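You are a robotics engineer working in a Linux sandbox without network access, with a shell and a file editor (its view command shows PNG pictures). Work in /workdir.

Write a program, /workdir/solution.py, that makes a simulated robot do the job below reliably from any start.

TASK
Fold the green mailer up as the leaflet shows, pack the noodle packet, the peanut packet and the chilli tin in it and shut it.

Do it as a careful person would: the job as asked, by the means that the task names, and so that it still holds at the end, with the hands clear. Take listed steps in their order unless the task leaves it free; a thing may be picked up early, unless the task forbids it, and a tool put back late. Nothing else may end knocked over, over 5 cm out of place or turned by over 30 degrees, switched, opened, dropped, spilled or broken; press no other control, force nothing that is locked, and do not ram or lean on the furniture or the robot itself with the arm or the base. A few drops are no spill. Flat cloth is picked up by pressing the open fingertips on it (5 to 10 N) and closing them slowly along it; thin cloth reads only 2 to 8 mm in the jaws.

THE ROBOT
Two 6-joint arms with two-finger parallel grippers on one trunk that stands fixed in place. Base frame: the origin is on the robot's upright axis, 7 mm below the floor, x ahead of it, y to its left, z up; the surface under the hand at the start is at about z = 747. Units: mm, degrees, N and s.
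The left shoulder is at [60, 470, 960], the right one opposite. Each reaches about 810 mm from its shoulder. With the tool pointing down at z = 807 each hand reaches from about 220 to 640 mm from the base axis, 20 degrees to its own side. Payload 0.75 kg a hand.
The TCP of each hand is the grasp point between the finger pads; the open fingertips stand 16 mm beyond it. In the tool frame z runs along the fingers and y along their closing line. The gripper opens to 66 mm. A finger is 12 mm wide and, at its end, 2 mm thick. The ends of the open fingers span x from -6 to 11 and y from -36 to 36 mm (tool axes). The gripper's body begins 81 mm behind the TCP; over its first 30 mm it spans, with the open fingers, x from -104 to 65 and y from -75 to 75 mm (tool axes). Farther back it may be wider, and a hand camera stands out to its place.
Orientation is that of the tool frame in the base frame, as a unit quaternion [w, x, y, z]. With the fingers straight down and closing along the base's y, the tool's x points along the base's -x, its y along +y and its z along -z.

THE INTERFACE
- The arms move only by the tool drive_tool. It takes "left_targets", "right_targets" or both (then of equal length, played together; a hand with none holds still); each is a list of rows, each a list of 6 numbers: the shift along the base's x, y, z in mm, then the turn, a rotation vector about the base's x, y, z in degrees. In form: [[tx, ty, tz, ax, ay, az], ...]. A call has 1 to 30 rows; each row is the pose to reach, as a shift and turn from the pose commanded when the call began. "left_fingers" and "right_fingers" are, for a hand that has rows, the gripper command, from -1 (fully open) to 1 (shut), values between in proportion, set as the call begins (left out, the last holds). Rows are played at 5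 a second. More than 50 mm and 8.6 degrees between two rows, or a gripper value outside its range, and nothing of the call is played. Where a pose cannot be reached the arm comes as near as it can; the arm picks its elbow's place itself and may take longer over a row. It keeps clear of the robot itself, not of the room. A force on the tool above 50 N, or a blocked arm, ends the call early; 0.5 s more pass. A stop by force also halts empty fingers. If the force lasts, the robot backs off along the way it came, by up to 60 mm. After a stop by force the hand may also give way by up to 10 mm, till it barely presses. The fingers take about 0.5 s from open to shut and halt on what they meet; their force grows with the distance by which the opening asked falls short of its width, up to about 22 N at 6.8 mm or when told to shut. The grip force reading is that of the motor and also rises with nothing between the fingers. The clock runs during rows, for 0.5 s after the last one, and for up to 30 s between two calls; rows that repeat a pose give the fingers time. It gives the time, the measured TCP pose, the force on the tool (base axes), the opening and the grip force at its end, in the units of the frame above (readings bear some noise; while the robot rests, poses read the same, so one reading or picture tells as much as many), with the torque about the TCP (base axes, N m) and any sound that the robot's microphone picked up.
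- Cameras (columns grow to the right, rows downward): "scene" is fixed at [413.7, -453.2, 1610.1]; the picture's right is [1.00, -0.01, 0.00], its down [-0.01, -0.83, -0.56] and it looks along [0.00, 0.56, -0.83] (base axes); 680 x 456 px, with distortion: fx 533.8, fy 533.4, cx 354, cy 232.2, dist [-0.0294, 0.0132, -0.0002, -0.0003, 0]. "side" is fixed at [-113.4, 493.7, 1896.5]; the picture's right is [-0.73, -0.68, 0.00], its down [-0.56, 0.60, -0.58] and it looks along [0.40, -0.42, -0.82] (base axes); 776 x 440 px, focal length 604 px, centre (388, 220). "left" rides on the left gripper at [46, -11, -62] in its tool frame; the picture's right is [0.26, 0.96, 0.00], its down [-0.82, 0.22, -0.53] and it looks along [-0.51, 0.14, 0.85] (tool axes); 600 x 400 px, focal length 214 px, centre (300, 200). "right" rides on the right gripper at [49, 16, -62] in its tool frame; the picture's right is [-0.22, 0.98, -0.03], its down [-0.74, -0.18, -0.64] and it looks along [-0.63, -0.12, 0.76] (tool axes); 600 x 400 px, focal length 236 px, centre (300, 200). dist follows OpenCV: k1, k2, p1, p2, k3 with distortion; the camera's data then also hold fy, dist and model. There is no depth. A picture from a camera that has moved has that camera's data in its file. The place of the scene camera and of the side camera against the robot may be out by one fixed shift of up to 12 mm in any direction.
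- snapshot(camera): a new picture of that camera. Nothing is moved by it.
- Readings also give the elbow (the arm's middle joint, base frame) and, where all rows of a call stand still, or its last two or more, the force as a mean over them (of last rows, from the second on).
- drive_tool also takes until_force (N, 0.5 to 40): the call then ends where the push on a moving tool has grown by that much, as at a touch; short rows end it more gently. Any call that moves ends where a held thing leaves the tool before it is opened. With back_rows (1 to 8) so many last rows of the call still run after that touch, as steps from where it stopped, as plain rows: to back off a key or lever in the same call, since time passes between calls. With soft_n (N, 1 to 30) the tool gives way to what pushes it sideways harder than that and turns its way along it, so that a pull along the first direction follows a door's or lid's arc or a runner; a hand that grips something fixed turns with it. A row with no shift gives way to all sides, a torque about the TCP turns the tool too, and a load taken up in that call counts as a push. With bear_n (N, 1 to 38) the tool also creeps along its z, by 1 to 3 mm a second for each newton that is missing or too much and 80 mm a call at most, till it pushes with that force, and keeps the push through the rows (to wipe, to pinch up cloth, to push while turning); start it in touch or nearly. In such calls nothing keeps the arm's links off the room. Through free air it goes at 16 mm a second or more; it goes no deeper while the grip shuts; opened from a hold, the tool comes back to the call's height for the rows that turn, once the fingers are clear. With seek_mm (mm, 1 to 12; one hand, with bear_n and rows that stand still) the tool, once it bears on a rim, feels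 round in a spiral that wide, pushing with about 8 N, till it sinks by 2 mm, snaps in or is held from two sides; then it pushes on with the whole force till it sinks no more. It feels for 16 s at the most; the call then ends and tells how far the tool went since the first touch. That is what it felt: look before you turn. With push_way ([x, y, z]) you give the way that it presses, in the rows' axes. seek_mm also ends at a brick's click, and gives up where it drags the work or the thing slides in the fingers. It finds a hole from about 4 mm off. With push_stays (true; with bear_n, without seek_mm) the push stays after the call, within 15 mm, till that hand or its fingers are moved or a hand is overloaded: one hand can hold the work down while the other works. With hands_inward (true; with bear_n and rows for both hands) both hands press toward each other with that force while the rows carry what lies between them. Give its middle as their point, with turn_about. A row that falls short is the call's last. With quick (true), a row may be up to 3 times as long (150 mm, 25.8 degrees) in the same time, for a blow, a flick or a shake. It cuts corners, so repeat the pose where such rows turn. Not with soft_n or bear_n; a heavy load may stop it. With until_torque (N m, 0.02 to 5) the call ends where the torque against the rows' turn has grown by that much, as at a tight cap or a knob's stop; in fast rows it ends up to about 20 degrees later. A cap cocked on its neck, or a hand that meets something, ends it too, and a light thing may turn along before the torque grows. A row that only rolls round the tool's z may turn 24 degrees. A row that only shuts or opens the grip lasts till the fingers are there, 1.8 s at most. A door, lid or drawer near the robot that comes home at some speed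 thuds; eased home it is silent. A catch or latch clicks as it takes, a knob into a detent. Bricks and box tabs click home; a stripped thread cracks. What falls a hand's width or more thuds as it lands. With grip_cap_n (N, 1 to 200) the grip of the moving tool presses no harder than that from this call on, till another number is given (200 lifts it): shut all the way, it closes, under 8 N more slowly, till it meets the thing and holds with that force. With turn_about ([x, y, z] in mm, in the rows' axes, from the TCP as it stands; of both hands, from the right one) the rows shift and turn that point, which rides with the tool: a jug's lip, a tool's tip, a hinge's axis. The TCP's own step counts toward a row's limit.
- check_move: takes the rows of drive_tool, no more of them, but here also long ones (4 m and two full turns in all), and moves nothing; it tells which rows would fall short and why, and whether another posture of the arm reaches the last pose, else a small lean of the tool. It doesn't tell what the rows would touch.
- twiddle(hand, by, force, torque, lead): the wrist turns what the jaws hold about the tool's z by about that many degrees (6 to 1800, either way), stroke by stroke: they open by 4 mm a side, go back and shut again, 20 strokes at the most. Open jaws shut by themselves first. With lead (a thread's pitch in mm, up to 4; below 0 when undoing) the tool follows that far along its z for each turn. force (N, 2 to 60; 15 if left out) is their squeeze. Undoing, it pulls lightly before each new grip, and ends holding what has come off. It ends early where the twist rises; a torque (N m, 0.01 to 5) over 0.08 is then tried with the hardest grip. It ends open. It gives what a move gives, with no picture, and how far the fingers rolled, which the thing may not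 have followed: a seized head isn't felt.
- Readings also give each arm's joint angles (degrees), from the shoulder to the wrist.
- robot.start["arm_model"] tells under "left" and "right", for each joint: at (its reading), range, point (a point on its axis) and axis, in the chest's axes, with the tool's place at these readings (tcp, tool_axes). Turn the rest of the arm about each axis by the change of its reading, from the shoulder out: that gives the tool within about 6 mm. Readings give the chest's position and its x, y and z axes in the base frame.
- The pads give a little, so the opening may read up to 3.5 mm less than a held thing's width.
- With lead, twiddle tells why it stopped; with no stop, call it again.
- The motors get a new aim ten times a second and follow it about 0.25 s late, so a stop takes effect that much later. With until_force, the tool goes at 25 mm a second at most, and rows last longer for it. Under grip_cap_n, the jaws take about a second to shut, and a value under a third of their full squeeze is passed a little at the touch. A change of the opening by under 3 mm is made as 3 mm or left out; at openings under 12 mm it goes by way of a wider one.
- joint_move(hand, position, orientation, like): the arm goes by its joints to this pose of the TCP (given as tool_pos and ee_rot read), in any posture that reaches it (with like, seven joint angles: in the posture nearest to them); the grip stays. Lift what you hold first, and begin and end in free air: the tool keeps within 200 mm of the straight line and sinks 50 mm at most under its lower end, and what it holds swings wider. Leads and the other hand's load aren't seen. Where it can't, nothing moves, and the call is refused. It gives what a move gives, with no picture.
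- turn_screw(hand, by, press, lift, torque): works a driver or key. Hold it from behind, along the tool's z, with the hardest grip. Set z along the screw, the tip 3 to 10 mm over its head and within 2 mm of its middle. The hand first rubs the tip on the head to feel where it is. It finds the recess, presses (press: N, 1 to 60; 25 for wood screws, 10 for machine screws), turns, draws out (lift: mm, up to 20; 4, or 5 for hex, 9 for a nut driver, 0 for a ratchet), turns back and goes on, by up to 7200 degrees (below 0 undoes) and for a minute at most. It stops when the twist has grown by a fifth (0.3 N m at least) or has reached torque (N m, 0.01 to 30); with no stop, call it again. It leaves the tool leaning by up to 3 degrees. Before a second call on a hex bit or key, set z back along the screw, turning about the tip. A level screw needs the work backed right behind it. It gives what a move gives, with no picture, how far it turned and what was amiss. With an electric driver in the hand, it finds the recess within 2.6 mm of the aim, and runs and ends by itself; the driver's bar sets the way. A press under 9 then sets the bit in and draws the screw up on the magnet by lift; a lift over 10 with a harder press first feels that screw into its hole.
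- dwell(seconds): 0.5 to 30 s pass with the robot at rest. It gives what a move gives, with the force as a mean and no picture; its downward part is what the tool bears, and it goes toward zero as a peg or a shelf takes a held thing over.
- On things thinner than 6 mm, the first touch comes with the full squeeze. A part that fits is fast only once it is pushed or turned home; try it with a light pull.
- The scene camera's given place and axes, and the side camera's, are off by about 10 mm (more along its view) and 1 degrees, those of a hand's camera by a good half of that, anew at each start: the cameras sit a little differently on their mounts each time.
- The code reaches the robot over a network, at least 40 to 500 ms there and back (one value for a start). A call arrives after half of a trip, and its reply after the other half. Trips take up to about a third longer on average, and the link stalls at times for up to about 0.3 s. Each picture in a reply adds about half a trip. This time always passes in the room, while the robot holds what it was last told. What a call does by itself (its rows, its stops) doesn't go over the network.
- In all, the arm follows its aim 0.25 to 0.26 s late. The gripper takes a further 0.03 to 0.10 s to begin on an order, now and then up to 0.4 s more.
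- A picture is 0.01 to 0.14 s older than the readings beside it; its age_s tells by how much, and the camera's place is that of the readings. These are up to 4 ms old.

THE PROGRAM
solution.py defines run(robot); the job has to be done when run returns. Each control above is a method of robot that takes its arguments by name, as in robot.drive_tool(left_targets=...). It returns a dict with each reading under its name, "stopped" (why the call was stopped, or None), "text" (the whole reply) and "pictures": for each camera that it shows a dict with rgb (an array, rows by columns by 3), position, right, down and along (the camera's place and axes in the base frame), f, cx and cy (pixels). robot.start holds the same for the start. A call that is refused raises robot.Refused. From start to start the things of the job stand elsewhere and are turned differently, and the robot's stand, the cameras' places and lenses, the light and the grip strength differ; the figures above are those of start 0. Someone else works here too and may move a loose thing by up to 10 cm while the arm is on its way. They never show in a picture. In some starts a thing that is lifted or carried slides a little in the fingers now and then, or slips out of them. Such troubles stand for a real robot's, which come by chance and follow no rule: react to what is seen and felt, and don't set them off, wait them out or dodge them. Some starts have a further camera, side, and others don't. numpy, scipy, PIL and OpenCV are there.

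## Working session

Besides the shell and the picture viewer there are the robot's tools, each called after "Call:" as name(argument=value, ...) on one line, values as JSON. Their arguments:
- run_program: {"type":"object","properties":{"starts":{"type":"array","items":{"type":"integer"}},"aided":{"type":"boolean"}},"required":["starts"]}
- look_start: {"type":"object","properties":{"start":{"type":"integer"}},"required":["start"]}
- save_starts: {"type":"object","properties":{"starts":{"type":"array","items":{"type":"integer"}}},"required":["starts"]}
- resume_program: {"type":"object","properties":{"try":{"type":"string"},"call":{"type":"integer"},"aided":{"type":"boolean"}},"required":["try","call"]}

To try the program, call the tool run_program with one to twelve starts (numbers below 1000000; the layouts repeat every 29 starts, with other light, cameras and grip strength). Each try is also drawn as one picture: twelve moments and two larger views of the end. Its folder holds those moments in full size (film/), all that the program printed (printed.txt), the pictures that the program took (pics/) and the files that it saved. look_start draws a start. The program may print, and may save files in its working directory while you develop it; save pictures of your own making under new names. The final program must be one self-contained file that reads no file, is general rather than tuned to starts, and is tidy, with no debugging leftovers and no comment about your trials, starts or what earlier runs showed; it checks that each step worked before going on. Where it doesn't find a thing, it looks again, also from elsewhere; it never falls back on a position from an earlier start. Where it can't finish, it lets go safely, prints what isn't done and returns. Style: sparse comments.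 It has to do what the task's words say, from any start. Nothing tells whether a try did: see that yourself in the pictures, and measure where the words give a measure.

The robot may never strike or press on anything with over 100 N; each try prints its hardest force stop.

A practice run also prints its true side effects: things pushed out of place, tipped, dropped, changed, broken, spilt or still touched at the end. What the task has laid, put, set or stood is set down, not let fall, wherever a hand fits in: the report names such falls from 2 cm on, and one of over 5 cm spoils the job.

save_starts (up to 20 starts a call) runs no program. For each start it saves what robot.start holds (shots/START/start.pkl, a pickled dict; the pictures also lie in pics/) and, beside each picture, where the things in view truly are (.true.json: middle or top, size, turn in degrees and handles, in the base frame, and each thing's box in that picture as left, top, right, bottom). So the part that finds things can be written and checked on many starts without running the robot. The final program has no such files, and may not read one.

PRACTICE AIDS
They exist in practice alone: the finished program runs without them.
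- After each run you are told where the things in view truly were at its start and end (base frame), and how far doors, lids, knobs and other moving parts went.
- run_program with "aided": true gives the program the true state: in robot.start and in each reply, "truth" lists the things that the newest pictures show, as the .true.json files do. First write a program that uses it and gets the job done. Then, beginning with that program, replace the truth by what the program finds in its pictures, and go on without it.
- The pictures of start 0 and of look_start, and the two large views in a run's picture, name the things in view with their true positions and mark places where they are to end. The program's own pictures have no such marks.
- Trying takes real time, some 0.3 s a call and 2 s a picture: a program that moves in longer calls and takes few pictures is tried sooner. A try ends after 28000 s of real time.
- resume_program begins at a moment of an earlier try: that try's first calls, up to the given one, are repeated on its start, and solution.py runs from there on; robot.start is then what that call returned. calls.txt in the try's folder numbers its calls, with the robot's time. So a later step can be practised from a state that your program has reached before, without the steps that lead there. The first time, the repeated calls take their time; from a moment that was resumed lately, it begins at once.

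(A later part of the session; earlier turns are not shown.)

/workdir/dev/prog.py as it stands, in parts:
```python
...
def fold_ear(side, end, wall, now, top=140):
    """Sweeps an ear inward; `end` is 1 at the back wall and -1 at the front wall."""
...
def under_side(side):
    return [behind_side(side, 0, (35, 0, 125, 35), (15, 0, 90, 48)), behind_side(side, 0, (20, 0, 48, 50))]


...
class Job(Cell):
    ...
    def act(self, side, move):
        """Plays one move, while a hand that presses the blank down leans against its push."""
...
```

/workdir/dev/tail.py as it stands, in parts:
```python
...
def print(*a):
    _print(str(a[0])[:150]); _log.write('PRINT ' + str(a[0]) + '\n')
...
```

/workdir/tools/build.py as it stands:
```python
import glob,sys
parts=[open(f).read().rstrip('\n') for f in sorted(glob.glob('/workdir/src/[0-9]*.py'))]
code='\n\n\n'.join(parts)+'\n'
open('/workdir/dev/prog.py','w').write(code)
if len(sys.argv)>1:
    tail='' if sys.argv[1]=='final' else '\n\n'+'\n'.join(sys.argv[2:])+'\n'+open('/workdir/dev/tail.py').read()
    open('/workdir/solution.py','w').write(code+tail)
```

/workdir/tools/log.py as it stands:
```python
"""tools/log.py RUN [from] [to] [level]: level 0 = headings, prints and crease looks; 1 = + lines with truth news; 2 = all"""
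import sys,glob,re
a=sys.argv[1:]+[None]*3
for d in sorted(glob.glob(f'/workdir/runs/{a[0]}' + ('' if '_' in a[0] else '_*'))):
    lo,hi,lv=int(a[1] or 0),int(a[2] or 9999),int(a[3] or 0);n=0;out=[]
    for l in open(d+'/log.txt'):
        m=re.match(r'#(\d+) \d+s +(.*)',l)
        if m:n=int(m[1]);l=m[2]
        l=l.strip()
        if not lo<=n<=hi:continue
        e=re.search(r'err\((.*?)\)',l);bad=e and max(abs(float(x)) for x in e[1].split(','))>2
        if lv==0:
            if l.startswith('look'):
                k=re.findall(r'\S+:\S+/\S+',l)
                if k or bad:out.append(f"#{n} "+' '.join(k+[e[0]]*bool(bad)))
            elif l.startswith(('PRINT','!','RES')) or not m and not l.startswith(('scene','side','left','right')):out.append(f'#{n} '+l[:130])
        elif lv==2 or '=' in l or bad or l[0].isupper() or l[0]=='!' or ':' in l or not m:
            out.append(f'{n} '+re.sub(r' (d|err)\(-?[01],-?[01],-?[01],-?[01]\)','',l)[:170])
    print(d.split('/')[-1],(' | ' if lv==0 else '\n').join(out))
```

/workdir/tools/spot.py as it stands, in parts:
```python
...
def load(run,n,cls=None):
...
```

```bash
cd /workdir && python3 tools/log.py 138_start1 195 330 1 | cut -c1-150; python3 tools/log.py 137_start28 200 310 1 | cut -c1-150
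```

```text
138_start1 195 go3 r(-307,-132,302) e(0,1,-1) L(-2,1,1) w48 back=78
198 look (380,-152,749,5) Rbe:91/92
198 CREASE right front ear
203 r(-54,-76,49) e(3,-2,4) L(1,2,-3) w40 front=75 Rfe=118
204 r(-56,-74,44) e(0,0,-1) L(0,0,0) w5 front=88 Rfe=172
205 r(-52,-149,45) e(0,1,-1) L(-2,-1,2) w48 Rfe=92
207 ! refused front=81
213 look (381,-152,749,5) Rfe:91/92
213 CREASE left back ear
218 r(7,-85,9) e(-2,5,4) L(8,2,-14) w2 M=379,-153,749,5,0 back=82 Rfe=95 Rbe=96
219 r(5,-88,5) e(-2,-3,-4) L(-2,-1,-20) w2 back=88 Rfe=93 Rbe=94
223 PLACE (409,-188,749,12)
227 r(5,-84,4) e(1,-1,-0) L(0,0,-25) w2 M=406,-185,749,12,0
232 l(80,123,10) e(0,2,-1) L(0,0,-4) w0 Lbe=-2
233 ? left hand out of reach, approached as far as the arm can: row 15 (row 15: the arm can't take that pose from this posture; short by 6.0 mm and 1.
233 PRINT folding the left back ear: row 15 (row 15: the arm can't take that pose from this posture; short by 6.0 mm and 1.0 degrees)
234 l(5,108,46) e(-2,1,-8) L(9,-24,-2) w66 Lbe=62
240 look (408,-185,749,12) Lbe:71/62
240 CREASE left front ear
242 l(-89,115,12) e(-3,-1,2) L(4,-16,-6) w0 Lfe=-2
243 l(-27,64,18) e(2,0,3) L(1,-5,-2) w0 front=84 Lfe=137
244 l(-32,166,26) e(2,1,-1) L(5,-17,-5) w0 Lfe=75
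248 look (408,-185,749,12) Lfe:72/75
248 CREASE left back ear
250 l(54,74,49) e(-1,0,3) L(-3,7,1) w40 Lbe=132
251 l(56,71,49) e(0,-3,4) L(-5,12,2) w5 Lbe=172
252 l(54,152,45) e(2,2,-1) L(2,-6,-5) w48 Lbe=92
256 look (408,-185,749,12) Lbe:96/92
256 CREASE left front ear
258 l(-51,74,48) e(3,0,3) L(0,-3,-2) w40 front=77 Lfe=120
259 l(-58,73,47) e(-2,-1,2) L(3,-13,-4) w5 front=87 Lfe=172
260 l(-51,150,47) e(1,0,1) L(2,-7,-3) w48 Lfe=90
264 look (409,-185,749,12) Lfe:89/90
264 STEP 4 locking the left side
265 r(6,-87,6) e(2,0,2) L(14,3,-5) w2 M=408,-185,750,13,0 front=85
266 r(-23,-114,85) e(0,0,0) L(-4,0,-2) w28 M=406,-175,749,12,0 back=81 Rbe=91
272 r(14,-88,12) e(5,2,7) L(5,1,-6) w2 M=409,-175,750,14,0 back=83 Rbe=93
273 r(11,-91,4) e(-3,-3,-8) L(-8,-1,-10) w2 back=92 Rbe=91
276 PLACE (320,-133,749,2)
276 PLACE (335,-143,749,-13)
278 r(10,-91,5) e(0,0,-1) L(-1,-1,-22) w2 M=339,-146,749,-15,0
284 r(6,-90,6) e(0,0,0) L(0,0,-14) w2 M=339,-148,768,-15,12 Router=12
285 l(2,206,39) e(2,1,1) L(0,0,1) w0 Rfe=91
286 r(5,-89,4) e(-1,-1,0) L(-1,-2,-19) w2 M=339,-146,749,-15,0 Linner=7 Ltop=8 Louter=18 Router=1
289 look (341,-146,749,-15) Louter:23/18
290 l(7,163,83) e(4,4,-2) L(-3,1,2) w30 Louter=53
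291 l(12,101,85) e(5,4,1) L(-3,2,0) w66 Linner=15 Ltop=15 Louter=86 Lwing=-3
292 l(15,75,61) e(8,6,9) L(6,-8,-7) w66 Linner=28 Ltop=42 Louter=89 Lwing=-6
293 l(16,75,53) e(9,4,11) L(8,-10,-11) w63 Linner=54 Ltop=36
294 l(16,73,51) e(9,2,14) L(6,-8,-6) w53 Linner=68 Lbe=99 Lfe=93 Lwing=-2
295 !  stopped in row 3 (left hand): the held thing left the tool; the commanded pose is now the measured one Linner=84
296 l(14,78,39) e(10,3,8) L(-4,1,-3) w41 Linner=96 Lbe=94
297 l(10,81,32) e(8,2,5) L(-2,0,-2) w30 Linner=111 Ltop=40 Lbe=98
298 l(5,85,27) e(4,1,3) L(2,-3,-5) w21 Linner=121 Ltop=42 Lbe=93 Lfe=91
299 l(3,89,26) e(6,-1,6) L(-8,7,2) w22 Linner=126 Lbe=91
300 l(0,91,25) e(3,1,-4) L(-3,3,2) w8 M=337,-145,750,-14,0 Linner=123 Ltop=56
301 l(-2,92,24) e(1,1,-3) L(-3,2,-13) w9 Linner=120 Ltop=59
306 l(-1,93,24) e(0,1,-0) L(1,-1,-0) w26 Linner=118
308 look (339,-144,749,-13) d(-2,1,0,2) Ltop=57
309 l(-3,94,78) e(0,4,-8) L(-7,7,7) w26 Linner=115 Ltop=54
310 l(-4,93,82) e(-1,2,-4) L(-1,0,-0) w0 Linner=112
311 l(-6,91,80) e(-3,1,-6) L(2,-2,-0) w0 Linner=96 Ltop=61
312 l(-4,91,82) e(-1,1,-4) L(0,0,0) w26 Ltop=58
312 PRINT locking the left side: the tabs did not click
313 l(-25,90,128) e(-2,0,-5) L(4,-5,-2) w66 Ltop=56
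314 r(6,-88,5) e(0,0,0) L(4,5,-35) w2 Ltop=53
315 l(-26,93,124) e(-1,2,-5) L(1,-1,-0) w66 Ltop=51
317 go1 l(-133,569,212) e(0,0,1) L(2,0,-2) w66 Linner=94 lid=-8
318 r(6,-86,6) e(-1,2,1) L(3,2,-6) w2 M=337,-143,750,-13,0 Lfe=87
319 r(-23,-114,86) e(0,-1,-0) L(0,1,1) w28 back=81
322 go1 l(-182,195,290) e(0,0,-2) L(0,0,2) w66 Linner=70 Ltop=34
326 look (340,-142,749,-13) d(1,2,0,0) Louter:52/89 Ltop:40/34 Linner:42/70
137_start28 204 r(91,-157,144) e(0,1,-2) L(0,0,1) w28 Rwing=8
209 r(64,-77,46) e(1,-3,1) L(0,2,-2) w40 Rbe=124
210 r(58,-75,47) e(2,-1,2) L(0,1,-2) w5 Rbe=172 back=87
211 r(53,-151,45) e(0,-1,-1) L(0,1,-2) w48 Rbe=94
215 go4 r(-252,-12,288) e(0,0,1) L(0,0,0) w48 back=78
218 look (402,-191,746,0) Rbe:98/94
218 CREASE right front ear
218 ! refused
222 r(-56,-76,46) e(2,-2,1) L(0,2,1) w40 Rfe=117 front=74
223 r(-57,-75,45) e(-1,-1,-1) L(1,2,-2) w5 Rfe=172 front=89
224 r(-52,-149,47) e(0,1,1) L(-1,-2,-0) w48 Rfe=94
225 go1 r(107,-189,229) e(-1,-1,-0) L(1,0,-1) w48 front=81
228 look (402,-191,746,0) Rfe:94/94
228 CREASE left back ear
233 r(8,-87,8) e(-1,3,3) L(7,2,0) w2 back=85
234 r(7,-90,5) e(-1,-2,-3) L(4,2,-18) w2 Rfe=92 Rbe=91 back=88 Lbe=-6
236 l(22,113,30) e(0,0,-2) L(0,0,1) w40 Lbe=-4
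238 PLACE (425,-193,746,22)
240 r(6,-94,5) e(1,-1,0) L(-3,0,-18) w2 M=432,-192,747,14,0 Rfe=88 Rbe=89
244 r(6,-96,5) e(0,0,-1) L(-1,0,-20) w2 M=426,-196,748,19,0 Rfe=85 Lbe=-22
248 r(6,-98,3) e(1,-1,0) L(-2,0,-21) w2 M=424,-200,748,21,1 Lbe=-32
254 go4 l(89,164,25) e(-3,-1,2) L(4,-10,-4) w40 Lbe=-15
255 l(80,121,18) e(2,-1,5) L(3,-11,-3) w0 Lbe=-7
256 l(25,63,15) e(-3,-1,3) L(1,-2,-2) w0 Lbe=139
257 l(34,164,24) e(1,-1,-1) L(-3,11,7) w0 Lbe=77
261 look (428,-198,746,23) Lbe:82/77
261 CREASE left front ear
261 PLACE (441,-185,746,24)
263 r(5,-93,4) e(1,0,0) L(0,0,-22) w2 M=429,-192,747,29,0
268 r(5,-92,5) e(0,0,-1) L(-1,0,-21) w2 M=433,-189,747,25,0 Rfe=87
273 l(-88,114,17) e(-1,-2,8) L(0,-12,-7) w0 Lfe=-6
274 l(-26,63,18) e(3,-1,2) L(0,0,-2) w0 front=78 Lfe=134
275 l(-34,165,28) e(1,0,1) L(1,-16,-8) w0 Lfe=74
279 look (438,-187,746,25) Lfe:70/74
279 CREASE left back ear
282 l(50,73,47) e(-2,-1,2) L(1,-5,1) w40 Lbe=126
283 l(57,73,47) e(1,-1,2) L(-2,9,-0) w5 Lbe=172
284 l(54,148,46) e(1,-2,0) L(-1,4,3) w48 Lbe=94
289 look (438,-187,746,25) Lbe:94/93
289 CREASE left front ear
289 PLACE (437,-187,746,23)
291 r(7,-92,5) e(0,0,-0) L(-11,0,-18) w2 M=432,-191,747,23,0
297 l(-58,75,48) e(0,1,2) L(0,-14,-8) w40 front=73 Lfe=122
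298 l(-57,74,47) e(-1,0,2) L(0,-6,-4) w5 front=87 Lfe=172
299 l(-53,150,46) e(-1,0,0) L(0,-2,-1) w48 front=81 Lfe=94
304 look (437,-189,746,24) Lfe:91/94
304 STEP 4 locking the left side
304 PLACE (429,-79,746,22)
306 r(8,-94,6) e(0,0,-0) L(-1,0,-21) w2 M=425,-90,747,25,0 Rfe=96 Rbe=95
```

```bash
cd /workdir && python3 tools/log.py 138_start8 49 140 1 | cut -c1-150 | head -60; ls runs/138_start8 runs/138_start8/film; python3 tools/build.py; UPTO=9 python3 tools/dry.py 8 5
```

```text
138_start8 50 spot chilli (370,188,762) 1.40 err(9,2,-1,-8)
50 spot peanut (414,108,762) 1.22 err(10,0,-1,-1)
50 spot noodle (410,6,762) 1.12 err(8,1,-2,-2)
50 CAL bias 8.8 1.8 -0.7 -0.5
50 scene 5.2 2.7 -3.2 -0.8 -0.8 1.0
50 right -1.1 -0.1 0.0 3.1 -2.5 -4.2 3.2 3.2 4.5 -0.1 -0.3 -0.4
50 left 1.2 0.5 -0.1 -4.1 -2.9 2.3 -0.6 5.9 2.6 -0.2 -0.5 -0.6
50 side -3.0 -4.9 -9.5 0.3 -0.7 0.4
50 STEP 1 raising the back wall
50 CREASE right wing
50 PLACE (388,-255,746,6)
52 r(271,-11,69) e(0,-1,-1) L(0,0,0) w0 M=414,-265,747,2,0
57 r(265,-8,68) e(0,-1,-2) L(-4,-1,2) w0 M=382,-264,747,1,0
63 l(49,213,67) e(-1,1,-3) L(-4,6,5) w0 M=379,-266,747,3,0
84 r(289,-73,71) e(0,1,1) L(4,1,-2) w0 M=378,-264,747,4,0
113 ! refused
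114 ? left hand out of reach, approached as far as the arm can: row 19 (row 19: joint 2 at its end (1 is at the shoulder); short by 11.0 mm and 1.0 de
115 ! refused
116 ? left hand out of reach, approached as far as the arm can: row 6 (row 6: joint 2 at its end (1 is at the shoulder); short by 9.0 mm and 1.0 degre
117 ! refused
118 ? left hand out of reach, approached as far as the arm can: row 7 (row 7: joint 2 at its end (1 is at the shoulder); short by 12.0 mm and 1.0 degr
118 PRINT folding the right wing: row 7 (row 7: joint 2 at its end (1 is at the shoulder); short by 12.0 mm and 1.0 degrees)
124 look (387,-263,746,4) Rwing:-0/0
124 PLACE (384,-256,746,4)
runs/138_start8:
calls.txt
film
film.png
log.txt
marks.pkl
pics
printed.txt
solution.py
spots.pkl
views.pkl

runs/138_start8/film:
00_0s.png
01_73s.png
02_104s.png
03_157s.png
04_238s.png
05_281s.png
06_326s.png
07_351s.png
08_407s.png
09_444s.png
10_456s.png
11_489s.png
8 / 3>387,-252,6(1:j1-3 card:boar1) 10>384,-254,5(1:j1-3 card:boar3) 10>389,-263,4 / 10>456,-254,17(1:j12 card:boar5) / 4>426,-255,20(card:boar5) 10>407,-260,15 10>392,-258,9(0:j1-3 0:nood-2 card:boar5) 10>391,-256,7(0:j11 card:boar5) 10>432,-268,37(0:j15) 10>413,-260,14 / 10>382,-257,3(0:j1-8 card:boar5) 20>410,-139,-19(0:j13) / 10>400,-137,-7 / 10>533,32,-4 / 10>541,38,13 10>546,11,-15 / 10>462,-165,-6(0:far1 1:j11) / | 779s 139h cpu101
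5 / 2>325,-218,5 / 10>387,-229,13 / 10>333,-253,4 10>370,-233,-0 10>367,-257,32 10>390,-229,14 / 10>322,-220,2 20>323,-136,-6 / / 10>371,-107,-32 / 10>380,-115,-3 / / | 599s 87h cpu51
```

```bash
cd /workdir && cat tools/spot.py tools/layouts.py tools/map.py | head -80; ls shots/8 shots/8/pics
```

```text
"""load(RUN, n) -> Dev-like Job at that spot (offline)"""
import sys,glob,pickle;sys.path[:0]=['/workdir/dev']
import prog
from prog import *
np.set_printoptions(precision=1,suppress=True,linewidth=200)
class Mock:
    class Refused(Exception):pass
    def __init__(s,st):s.start=st
def _unpack(t):
    k, v = t
    return Block(*v) if k == 'Block' else Pose(*v) if k == 'Pose' else Mailer(v) if k == 'Mailer' else {a: _unpack(b) for a, b in v.items()} if k == 'dict' else v
def load(run,n,cls=None):
    d=glob.glob(f'/workdir/runs/{run}'+('' if '_' in run else '_*'))[0]
    st,marks=pickle.load(open(d+'/marks.pkl','rb'));sp=None
    with open(d+'/spots.pkl','rb') as f:
        while f.peek(1):
            x=pickle.load(f)
            if x[0]<=n:sp=x
    s=(cls or Job)(Mock(st));d=sp[1]
    s.__dict__.update({k: _unpack(v) for k, v in d[0].items()})
    for h, a in s.arms.items(): a.__dict__.update({k: _unpack(v) for k, v in d[1][h].items()})
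    for k, c in s.cameras.items():
        c.fix[:] = d[2][k]['fix'][1]; c.__dict__.update({a: _unpack(b) for a, b in d[2][k].items() if a != 'fix'})
    for v in s.first.values(): v.place()
    return s
import sys,json,glob,pickle; sys.path.insert(0,'/workdir/dev')
from vis import *
def layout(n):
    T={}
    for f in glob.glob(f'/workdir/shots/{n}/pics/*.true.json'):
        d=json.load(open(f))
        for t in (d if isinstance(d,list) else [v for v in d.values() if isinstance(v,list)][0]):T[t['name']]=t
    return T
if __name__=='__main__':
    import geo
    ims=[];k=.24
    for n in range(29):
        T=layout(n);im=np.full((200,260,3),255,np.uint8)
        px=lambda p:np.round(np.c_[130-np.array(p)[...,1].ravel()*k,198-np.array(p)[...,0].ravel()*k]).astype(np.int32)
        cv2.rectangle(im,(0,int(198-183*k)),(258,200),(150,150,150),-1)
        if 'green mailer' in T:
            M=T['green mailer'];R=rot(np.eye(3)[2],M['yaw']+90)[:2,:2]
            for _,_,_,p in PANELS.values():cv2.polylines(im,[px(np.array(p)@R.T+M['centre'][:2])],True,(0,140,0))
        for nm,col in(('small goods board',(0,120,200)),('noodle packet',(0,0,0)),('peanut packet',(0,100,255)),('chilli tin',(0,0,255))):
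            if nm in T:
                t=T[nm];R=rot(np.eye(3)[2],t['yaw'])[:2,:2];cv2.polylines(im,[px((np.array([[1,1],[1,-1],[-1,-1],[-1,1]])*t['size'][:2]/2)@R.T+t['centre'][:2])],True,col)
        for y in(470,-470):
            for r in(606,745):cv2.circle(im,tuple(map(int,px([60,y])[0])),int(r*k),(255,170,170))
        cv2.putText(im,str(n),(3,14),0,.5,(0,0,0));cv2.rectangle(im,(0,0),(259,199),(0,0,0));ims.append(im)
    geo.sheet(ims,'/workdir/view/a.png',6)
    print(layout(0).keys(),layout(0)['noodle packet'])
"""joint room of each move over places (no obstacles but the platform)"""
import sys;sys.path[:0]=['/workdir/tools']
from dry import *
j=Dry(Mock(pickle.load(open('/workdir/shots/0/start.pkl','rb'))));j.mailer=Mailer([0,0,748,0])
def cell(h,keys,w,place):
    a=j.arms[h];q,r=a.ease(*Mailer(place).to_base(keys)[:2]);q=q[r.argmax()];m,rr=a.balls(q,w);g=(PLATFORM.distance(m)-rr).min();L=np.minimum(q-a.chain.low,a.chain.high-q).min(0);r=r.max()
    return '.   ' if min(g,r)>=10 else f'p{max(g,-9):<3.0f}' if g<r else f"{'s' if 1.5*abs(q[:,4]).min()-6<=r+.1 else 'abcdef'[L.argmin()] if L.min()<=r+1 else 'x'}{max(r,-9):<3.0f}"
def show(name,h,mv,xs=(340,420),ys=(-60,-120,-180,-240),yaws=(-20,0,20,40)):
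    k=key_poses(mv);print(f'{name:7s}'+'|'.join(''.join(cell(h,k,mv[0].width,[x,y,748,yaw]) for y in ys).replace('   ',' ') for x in xs for yaw in yaws))
if __name__=='__main__':
    for n,h,mv in [('base','left',HOLD_BASE),('hfront','left',HOLD_FRONT),('hear','left',HOLD_EAR),('houter','left',HOLD_OUTER),('Lbe','left',fold_ear('left',1,76,140)),('Lfe','left',fold_ear('left',-1,76,140)),('Lraise','left',raise_side('left')),('Lbegin','left',begin_roll('left')),('Lfin','left',finish_roll('left')+seat_tabs('left')),
      ('fork1','right',fork_lid(0,68)),('fork2','right',fork_lid(30,108)),('poke','right',overbend_back(52)),('front','right',raise_front()),('Rbe','right',fold_ear('right',1,76,140)),('Rfe','right',fold_ear('right',-1,76,140)),('inside','right',HOLD_INSIDE),('draw','right',draw_ears())]:show(n,h,mv)
shots/8:
pics
start.pkl

shots/8/pics:
000_left.json
000_left.png
000_left.true.json
000_right.json
000_right.png
000_right.true.json
000_scene.json
000_scene.png
000_scene.true.json
000_side.json
000_side.png
000_side.true.json
```

```bash
cd /workdir && python3 tools/layouts.py | cut -c1-300
```

```text
dict_keys(['green mailer', 'noodle packet', 'green mailer inside', 'peanut packet', 'chilli tin', 'small goods board', 'green mailer front wall', 'green mailer left front ear', 'green mailer left inner wall', 'green mailer left outer wall', 'green mailer left wall top', 'green mailer right front ear
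```

View /workdir/view/a.png

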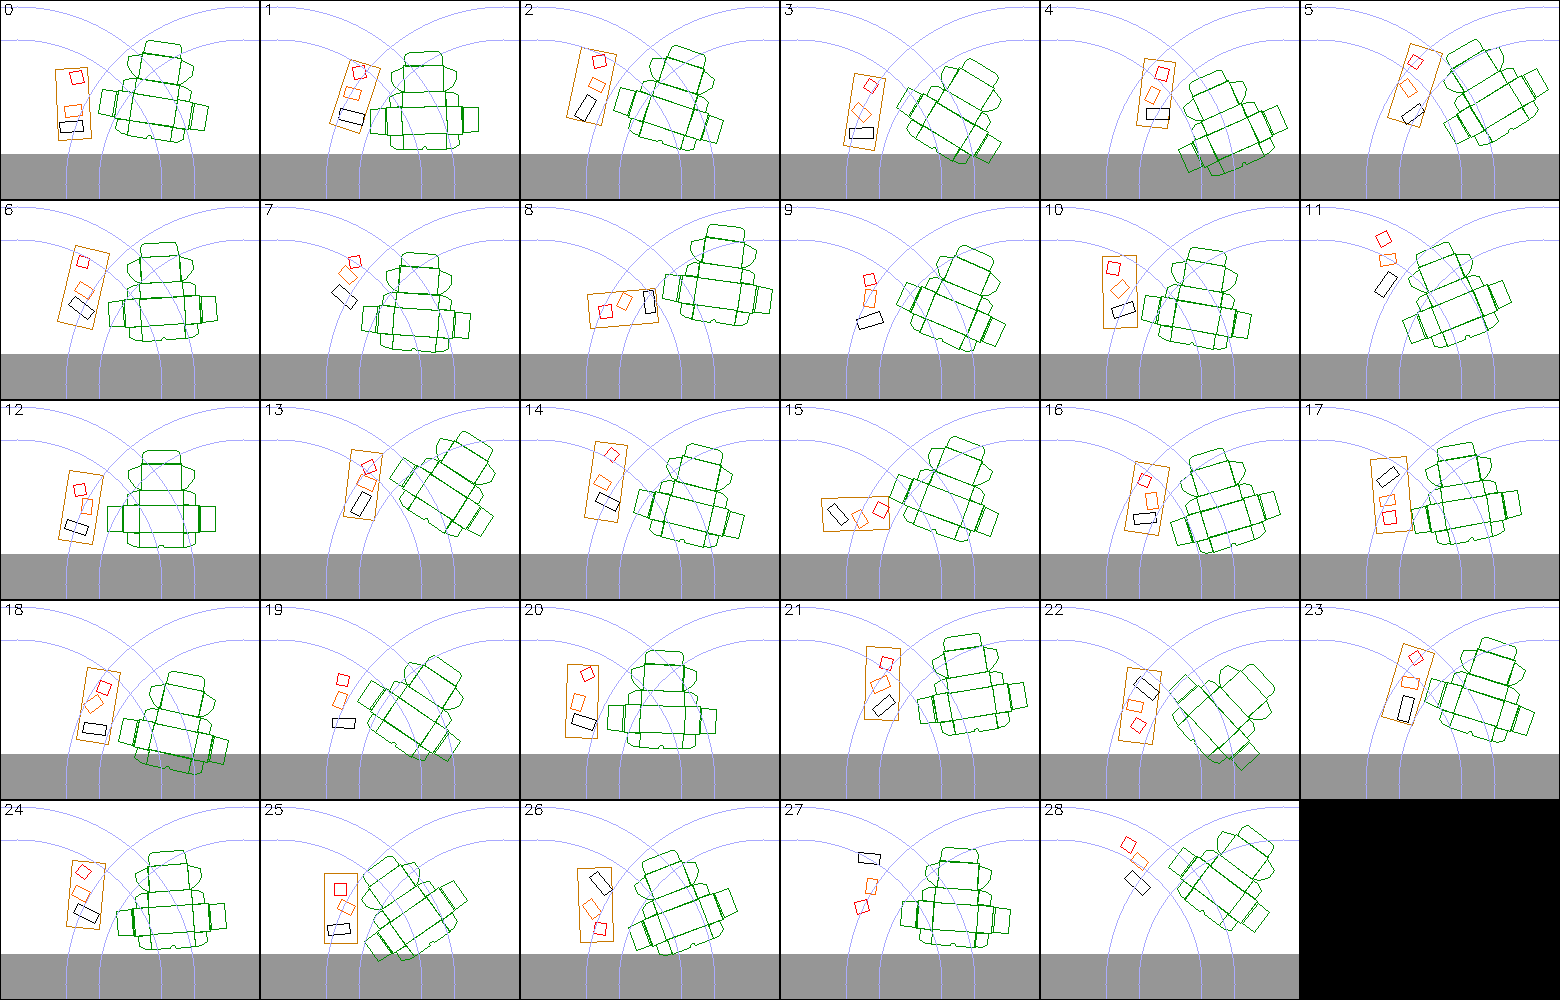

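```bash
cd /workdir && grep -h "out of reach" runs/13[5-8]_*/log.txt | grep -v "joint 2" | cut -c1-60,95-230 | head -20; grep -l "can't take" runs/13[5-8]_*/log.txt; cat tools/call.py | head -30; sed -n '233p' runs/138_start1/calls.txt | cut -c1-300
```

```text
#90 159s ? right hand out of reach, approached as far as thewould meet the robot's body; short by 6.0 mm and 4.0 degrees)
#123 220s ? right hand out of reach, approached as far as th would meet the robot's body; short by 6.0 mm and 3.0 degrees)
#115 212s ? right hand out of reach, approached as far as th would meet the robot's body; short by 8.0 mm and 4.0 degrees)
#83 144s ? right hand out of reach, approached as far as thewould meet the robot's body; short by 9.0 mm and 3.0 degrees) lid=1
#84 145s ? right hand out of reach, approached as far as theuld meet the robot's body; short by 11.0 mm and 5.0 degrees)
#84 148s ? right hand out of reach, approached as far as thewould meet the robot's body; short by 12.0 mm and 5.0 degrees)
#99 185s ? right hand out of reach, approached as far as theuld meet the robot's body; short by 5.0 mm and 2.0 degrees)
#239 468s ? left hand out of reach, approached as far as thecan't take that pose from this posture; short by 6.0 mm and 2.0 degrees) Lbe=121
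#523 938s ? right hand out of reach, approached as far as th would meet the robot's body; short by 5.0 mm and 3.0 degrees)
#74 114s ? right hand out of reach, approached as far as thewould meet the robot's body; short by 3.0 mm and 1.0 degrees)
#75 115s ? right hand out of reach, approached as far as theuld meet the robot's body; short by 9.0 mm and 4.0 degrees)
#76 117s ? right hand out of reach, approached as far as theuld meet the robot's body; short by 5.0 mm and 3.0 degrees)
#233 416s ? left hand out of reach, approached as far as thecan't take that pose from this posture; short by 6.0 mm and 1.0 degrees) Lbe=122
#327 533s ? left hand out of reach, approached as far as then't take that pose from this posture; short by 8.0 mm and 3.0 degrees)
#352 564s ? left hand out of reach, approached as far as then't take that pose from this posture; short by 15.0 mm and 6.0 degrees)
#356 520s ? left hand out of reach, approached as far as then't take that pose from this posture; short by 7.0 mm and 2.0 degrees)
#383 552s ? left hand out of reach, approached as far as then't take that pose from this posture; short by 8.0 mm and 2.0 degrees)
#410 583s ? left hand out of reach, approached as far as then't take that pose from this posture; short by 8.0 mm and 2.0 degrees)
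runs/137_start9/log.txt
runs/138_start1/log.txt
runs/138_start13/log.txt
runs/138_start5/log.txt
import sys,glob,re
d=glob.glob(f'/workdir/runs/{sys.argv[1]}'+('' if '_' in sys.argv[1] else '_*'))[0]
for n in sys.argv[2:]:
    t=int(re.search(rf'#{n} (\d+)s',open(d+'/log.txt').read())[1])
    print(n,t,[l.strip() for l in open(d+'/calls.txt') if abs(float(l.split()[1])-t)<1])
233 415.9 s drive_tool
```

```bash
cd /workdir && cat > /tmp/a.py <<'E'
import sys;sys.path[:0]=['/workdir/tools']
from spot import *
np.set_printoptions(precision=0,suppress=True,linewidth=200)
class P(Job):
    def play(s,paths,w=None,cap=None):
        rows=s.rows(paths)
        for i,r in enumerate(rows): print(i+1,r['left'][1][0][3:],r['left'][1][1])
for run,n,f in (('138_start1',232,lambda m:fold_ear('left',1,m['back'],m['left back ear'])[1]),('138_start5',326,lambda m:under_side('left')[0]),('138_start13',355,lambda m:under_side('left')[0])):
    j=load(run,n,P);print(run,j.mailer.state[:4],j.arms['left'].offset,j.arms['left'].q)
    j.act('left',f(j.mailer));print('ended',load(run,n+1).arms['left'].q)
E
python3 /tmp/a.py | awk 'NR<19 || NR>30'; grep -h "can't take" runs/138_start{5,13}/log.txt | grep '?' | cut -c1-100
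```

```text
138_start1 [ 408. -185.  749.   12.] [ 0.  0.  0. -2. -0.  1.] [ 44.  54.  71.  66.  29. -96.]
1 [ 68.  27. -98.] [ 45.  51.  74.  69.  27. -99.]
2 [  70.   27. -100.] [  45.   50.   76.   71.   27. -100.]
3 [  71.   26. -101.] [  46.   49.   77.   72.   26. -101.]
4 [  72.   25. -102.] [  47.   49.   78.   73.   25. -102.]
5 [  73.   25. -102.] [  47.   48.   79.   73.   25. -102.]
6 [  75.   21. -100.] [  49.   48.   80.   75.   21. -100.]
7 [ 77.  17. -97.] [ 51.  47.  81.  77.  17. -97.]
8 [ 78.  14. -93.] [ 52.  47.  82.  78.  13. -93.]
9 [ 76.  10. -88.] [ 54.  48.  81.  76.  10. -87.]
10 [ 72.   6. -79.] [ 56.  49.  80.  72.   6. -78.]
11 [ 66.   3. -68.] [ 57.  50.  79.  66.   3. -68.]
12 [ 72.  -0. -70.] [ 58.  50.  78.  72.  -0. -70.]
13 [ 86.  -2. -83.] [ 59.  51.  76.  87.  -2. -84.]
14 [ 112.   -3. -108.] [  60.   53.   74.  112.   -3. -108.]
15 [ 146.   -7. -142.] [  60.   54.   70.  146.   -7. -142.]
16 [ 163.   -9. -160.] [  59.   55.   66.  163.   -9. -160.]
17 [ 168.  -10. -165.] [  58.   55.   66.  168.  -10. -165.]
#356 520s ? left hand out of reach, approached as far as the arm can: row 4 (row 4: the arm can't ta
#383 552s ? left hand out of reach, approached as far as the arm can: row 4 (row 4: the arm can't ta
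#410 583s ? left hand out of reach, approached as far as the arm can: row 4 (row 4: the arm can't ta
#327 533s ? left hand out of reach, approached as far as the arm can: row 4 (row 4: the arm can't ta
#352 564s ? left hand out of reach, approached as far as the arm can: row 5 (row 5: the arm can't taTraceback (most recent call last):
  File "/tmp/a.py", line 10, in <module>
    j.act('left',f(j.mailer));print('ended',load(run,n+1).arms['left'].q)
    ~~~~~^^^^^^^^^^^^^^^^^^^^
  File "/workdir/dev/prog.py", line 1446, in act
    raise Stuck(f"the {side} hand was held off its way")
prog.Stuck: the left hand was held off its way
```

```bash
cd /workdir && sed -i "s/    j.act('left',f(j.mailer));print/    exec('with suppress(Stuck): j.act(\"left\",f(j.mailer))');print/" /tmp/a.py && python3 /tmp/a.py | awk 'NR>27'; cat runs/138_start5/calls.txt | sed -n '318,330p'
```

```text
27 [ 169.  -10. -166.] [  58.   55.   66.  169.  -10. -167.]
28 [ 169.  -10. -166.] [  58.   55.   66.  169.  -10. -167.]
ended [  59.   54.   74.  114.   -4. -112.]
138_start5 [ 328. -215.  749.    5.] [ 2.  0. -1. -4. -0.  2.] [  4. -11. 120.   3.  73.   4.]
1 [ 5. 71.  5.] [  7. -13. 121.   5.  71.   6.]
2 [ 6. 70.  7.] [  9. -13. 121.   6.  70.   7.]
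3 [ 7. 68.  9.] [ 11. -13. 122.   7.  68.   9.]
4 [ 8. 66. 10.] [ 13. -12. 123.   8.  66.  11.]
5 [ 9. 65. 12.] [ 15. -11. 124.   9.  64.  12.]
6 [10. 63. 14.] [ 17. -11. 124.  10.  62.  14.]
7 [11. 61. 15.] [ 19. -11. 125.  11.  60.  15.]
8 [12. 58. 17.] [ 21. -10. 125.  12.  58.  17.]
9 [13. 56. 18.] [ 24. -10. 126.  13.  56.  18.]
10 [14. 54. 20.] [ 26.  -9. 126.  14.  54.  20.]
11 [15. 52. 21.] [ 28.  -8. 126.  15.  51.  21.]
12 [15. 49. 22.] [ 30.  -8. 126.  16.  49.  23.]
13 [16. 47. 24.] [ 32.  -7. 126.  16.  47.  24.]
14 [17. 44. 25.] [ 34.  -6. 126.  17.  44.  25.]
15 [17. 42. 26.] [ 36.  -5. 126.  18.  42.  27.]
16 [18. 39. 27.] [ 38.  -3. 125.  18.  39.  28.]
17 [19. 37. 29.] [ 40.  -2. 125.  19.  37.  29.]
18 [19. 34. 30.] [ 42.  -1. 125.  20.  34.  30.]
19 [20. 32. 31.] [ 43.   1. 124.  20.  32.  31.]
20 [20. 30. 32.] [ 45.   2. 124.  21.  29.  32.]
21 [21. 27. 32.] [ 47.   4. 123.  21.  27.  33.]
22 [21. 25. 33.] [ 48.   5. 122.  22.  24.  34.]
23 [22. 22. 34.] [ 50.   7. 121.  22.  22.  34.]
24 [22. 20. 35.] [ 52.   9. 120.  23.  20.  35.]
25 [23. 18. 36.] [ 53.  11. 119.  23.  18.  36.]
26 [23. 16. 37.] [ 54.  12. 118.  23.  15.  37.]
27 [23. 14. 37.] [ 56.  14. 117.  24.  13.  38.]
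28 [23. 12. 38.] [ 57.  16. 115.  24.  11.  39.]
29 [38.  8. 24.] [ 56.  18. 117.  38.   8.  23.]
30 [63.  7. -2.] [ 56.  19. 118.  64.   7.  -3.]
31 [100.   9. -40.] [ 55.  21. 119. 100.   9. -40.]
32 [131.  14. -72.] [ 54.  24. 121. 131.  14. -72.]
33 [144.  19. -86.] [ 53.  26. 122. 145.  19. -86.]
34 [150.  24. -91.] [ 53.  29. 123. 150.  24. -92.]
ended [  4. -11. 120.   3.  73.   4.]
138_start13 [ 391. -193.  746.   12.] [ 1.  0. -0. -3. -1. -1.] [ 54.  13. 125.  23.   3.  45.]
1 [18.  6. 49.] [ 54.  14. 121.  18.   6.  49.]
2 [14.  9. 54.] [ 54.  15. 118.  13.   9.  54.]
3 [10. 11. 57.] [ 54.  17. 114.  10.  11.  57.]
4 [20.  7. 48.] [ 54.  18. 117.  20.   7.  47.]
5 [31.  4. 36.] [ 54.  20. 117.  31.   3.  36.]
6 [21.  1. 47.] [ 55.  22. 118.  21.   1.  48.]
7 [-20. -11.  86.] [ 52.  24. 121. -20. -12.  86.]
8 [-24. -16.  89.] [ 51.  27. 122. -24. -17.  89.]
9 [-22. -21.  87.] [ 50.  30. 122. -22. -22.  86.]
ended [ 54.  10. 125.  12.   6.  56.]
318 473.7 s snapshot
319 479.5 s drive_tool
320 481.4 s drive_tool
321 482.4 s drive_tool
322 483.8 s drive_tool
323 484.7 s joint_move
324 485.8 s joint_move
325 487.6 s joint_move
326 489.0 s drive_tool
327 491.2 s drive_tool
328 492.9 s joint_move
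329 495.0 s joint_move
330 495.0 s snapshot
```

```bash
cd /workdir; grep -h -B2 -A1 "50 N\|force" runs/13[78]_*/log.txt | grep -v "^--" | cut -c1-210 | head -50
```

```text
#49 71s PLACE (408,-191,746,3)
#50 78s   go1 r(262,-91,71) e(-1,1,1) L(3,2,-2) w66
#51 81s !  stopped in row 14 (right hand): the force on the tool passed its limit at 56 N (the readings are from after the stop); the commanded pose is now the measured one
#51 81s   r(261,-87,1) e(0,0,0) L(0,0,0) w0
PRINT folding the right wing: stopped in row 14 (right hand): the force on the tool passed its limit at 56 N (the readings are from after the stop); the commanded pose is now the measured one
#52 82s   r(250,-99,50) e(-2,-4,-4) L(-4,-2,5) w66
#57 84s PLACE (410,-184,746,2)
#58 90s   go1 r(265,-94,71) e(1,-1,1) L(1,2,-2) w66
#59 94s !  stopped in row 14 (right hand): the force on the tool passed its limit at 66 N (the readings are from after the stop); the commanded pose is now the measured one
#59 94s   r(262,-88,2) e(0,0,0) L(0,0,0) w0
PRINT folding the right wing: stopped in row 14 (right hand): the force on the tool passed its limit at 66 N (the readings are from after the stop); the commanded pose is now the measured one
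#60 96s   r(250,-95,47) e(-2,0,-7) L(20,15,-12) w66 M=421,-211,746,-33,0
#65 98s PLACE (401,-188,746,4)
#66 104s   go1 r(264,-94,70) e(0,-1,0) L(2,2,-1) w66
#67 107s !  stopped in row 14 (right hand): the force on the tool passed its limit at 57 N (the readings are from after the stop); the commanded pose is now the measured one
#67 107s   r(261,-87,1) e(0,0,0) L(0,0,0) w0
PRINT folding the right wing: stopped in row 14 (right hand): the force on the tool passed its limit at 57 N (the readings are from after the stop); the commanded pose is now the measured one
#68 109s   r(251,-99,49) e(-1,-4,-6) L(-8,-5,8) w66
#73 111s PLACE (411,-186,746,2)
#74 117s   go1 r(264,-94,70) e(1,-1,0) L(2,2,-2) w66
#75 120s !  stopped in row 14 (right hand): the force on the tool passed its limit at 57 N (the readings are from after the stop); the commanded pose is now the measured one
#75 120s   r(261,-88,1) e(0,0,0) L(0,0,0) w0
PRINT folding the right wing: stopped in row 14 (right hand): the force on the tool passed its limit at 57 N (the readings are from after the stop); the commanded pose is now the measured one
#76 122s   r(250,-101,48) e(-1,-5,-6) L(-2,0,4) w66 M=419,-209,746,-32,0
#109 168s   r(182,-98,96) e(-3,-3,-2) L(-4,-1,3) w66 back=-0 Rwing=29
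#110 170s   l(-15,63,6) e(0,0,-0) L(-1,5,-24) w60
#111 171s !  stopped (left hand): the force on the tool passed its limit at 50 N (the readings are from after the stop); the commanded pose is now the measured one
#113 173s   go2 r(19,-161,253) e(0,-1,-1) L(-1,0,1) w66
#86 134s   r(183,-96,94) e(0,-1,-2) L(1,0,-0) w66 back=-0 Rwing=29
#87 135s   l(-16,64,5) e(0,0,-0) L(0,-2,-28) w60
#88 138s !  stopped (left hand): the force on the tool passed its limit at 50 N (the readings are from after the stop); the commanded pose is now the measured one
#90 139s   go2 r(20,-214,216) e(0,1,-0) L(2,-1,-0) w66
#318 473s PLACE (325,-210,749,-17)
#318 473s PLACE (328,-215,749,5)
#320 481s !  stopped in row 4 (right hand): the force on the tool passed its limit at 50 N (the readings are from after the stop); the commanded pose is now the measured one M=347,-212,749,-5,0 Rbe=90 Rfe=89
#320 481s   r(7,-90,5) e(0,0,0) L(0,0,0) w2
PRINT locking the left side: stopped in row 4 (right hand): the force on the tool passed its limit at 50 N (the readings are from after the stop); the commanded pose is now the measured one
#321 482s   l(-106,267,334) e(0,-1,0) L(-3,14,-2) w66
#322 484s   r(7,-91,5) e(0,0,-0) L(-16,-7,-17) w2
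#323 485s !  stopped (right hand): the force on the tool passed its limit at 50 N (the readings are from after the stop); the commanded pose is now the measured one
#325 488s   go2 l(71,651,209) e(0,0,-2) L(-2,0,5) w66
```

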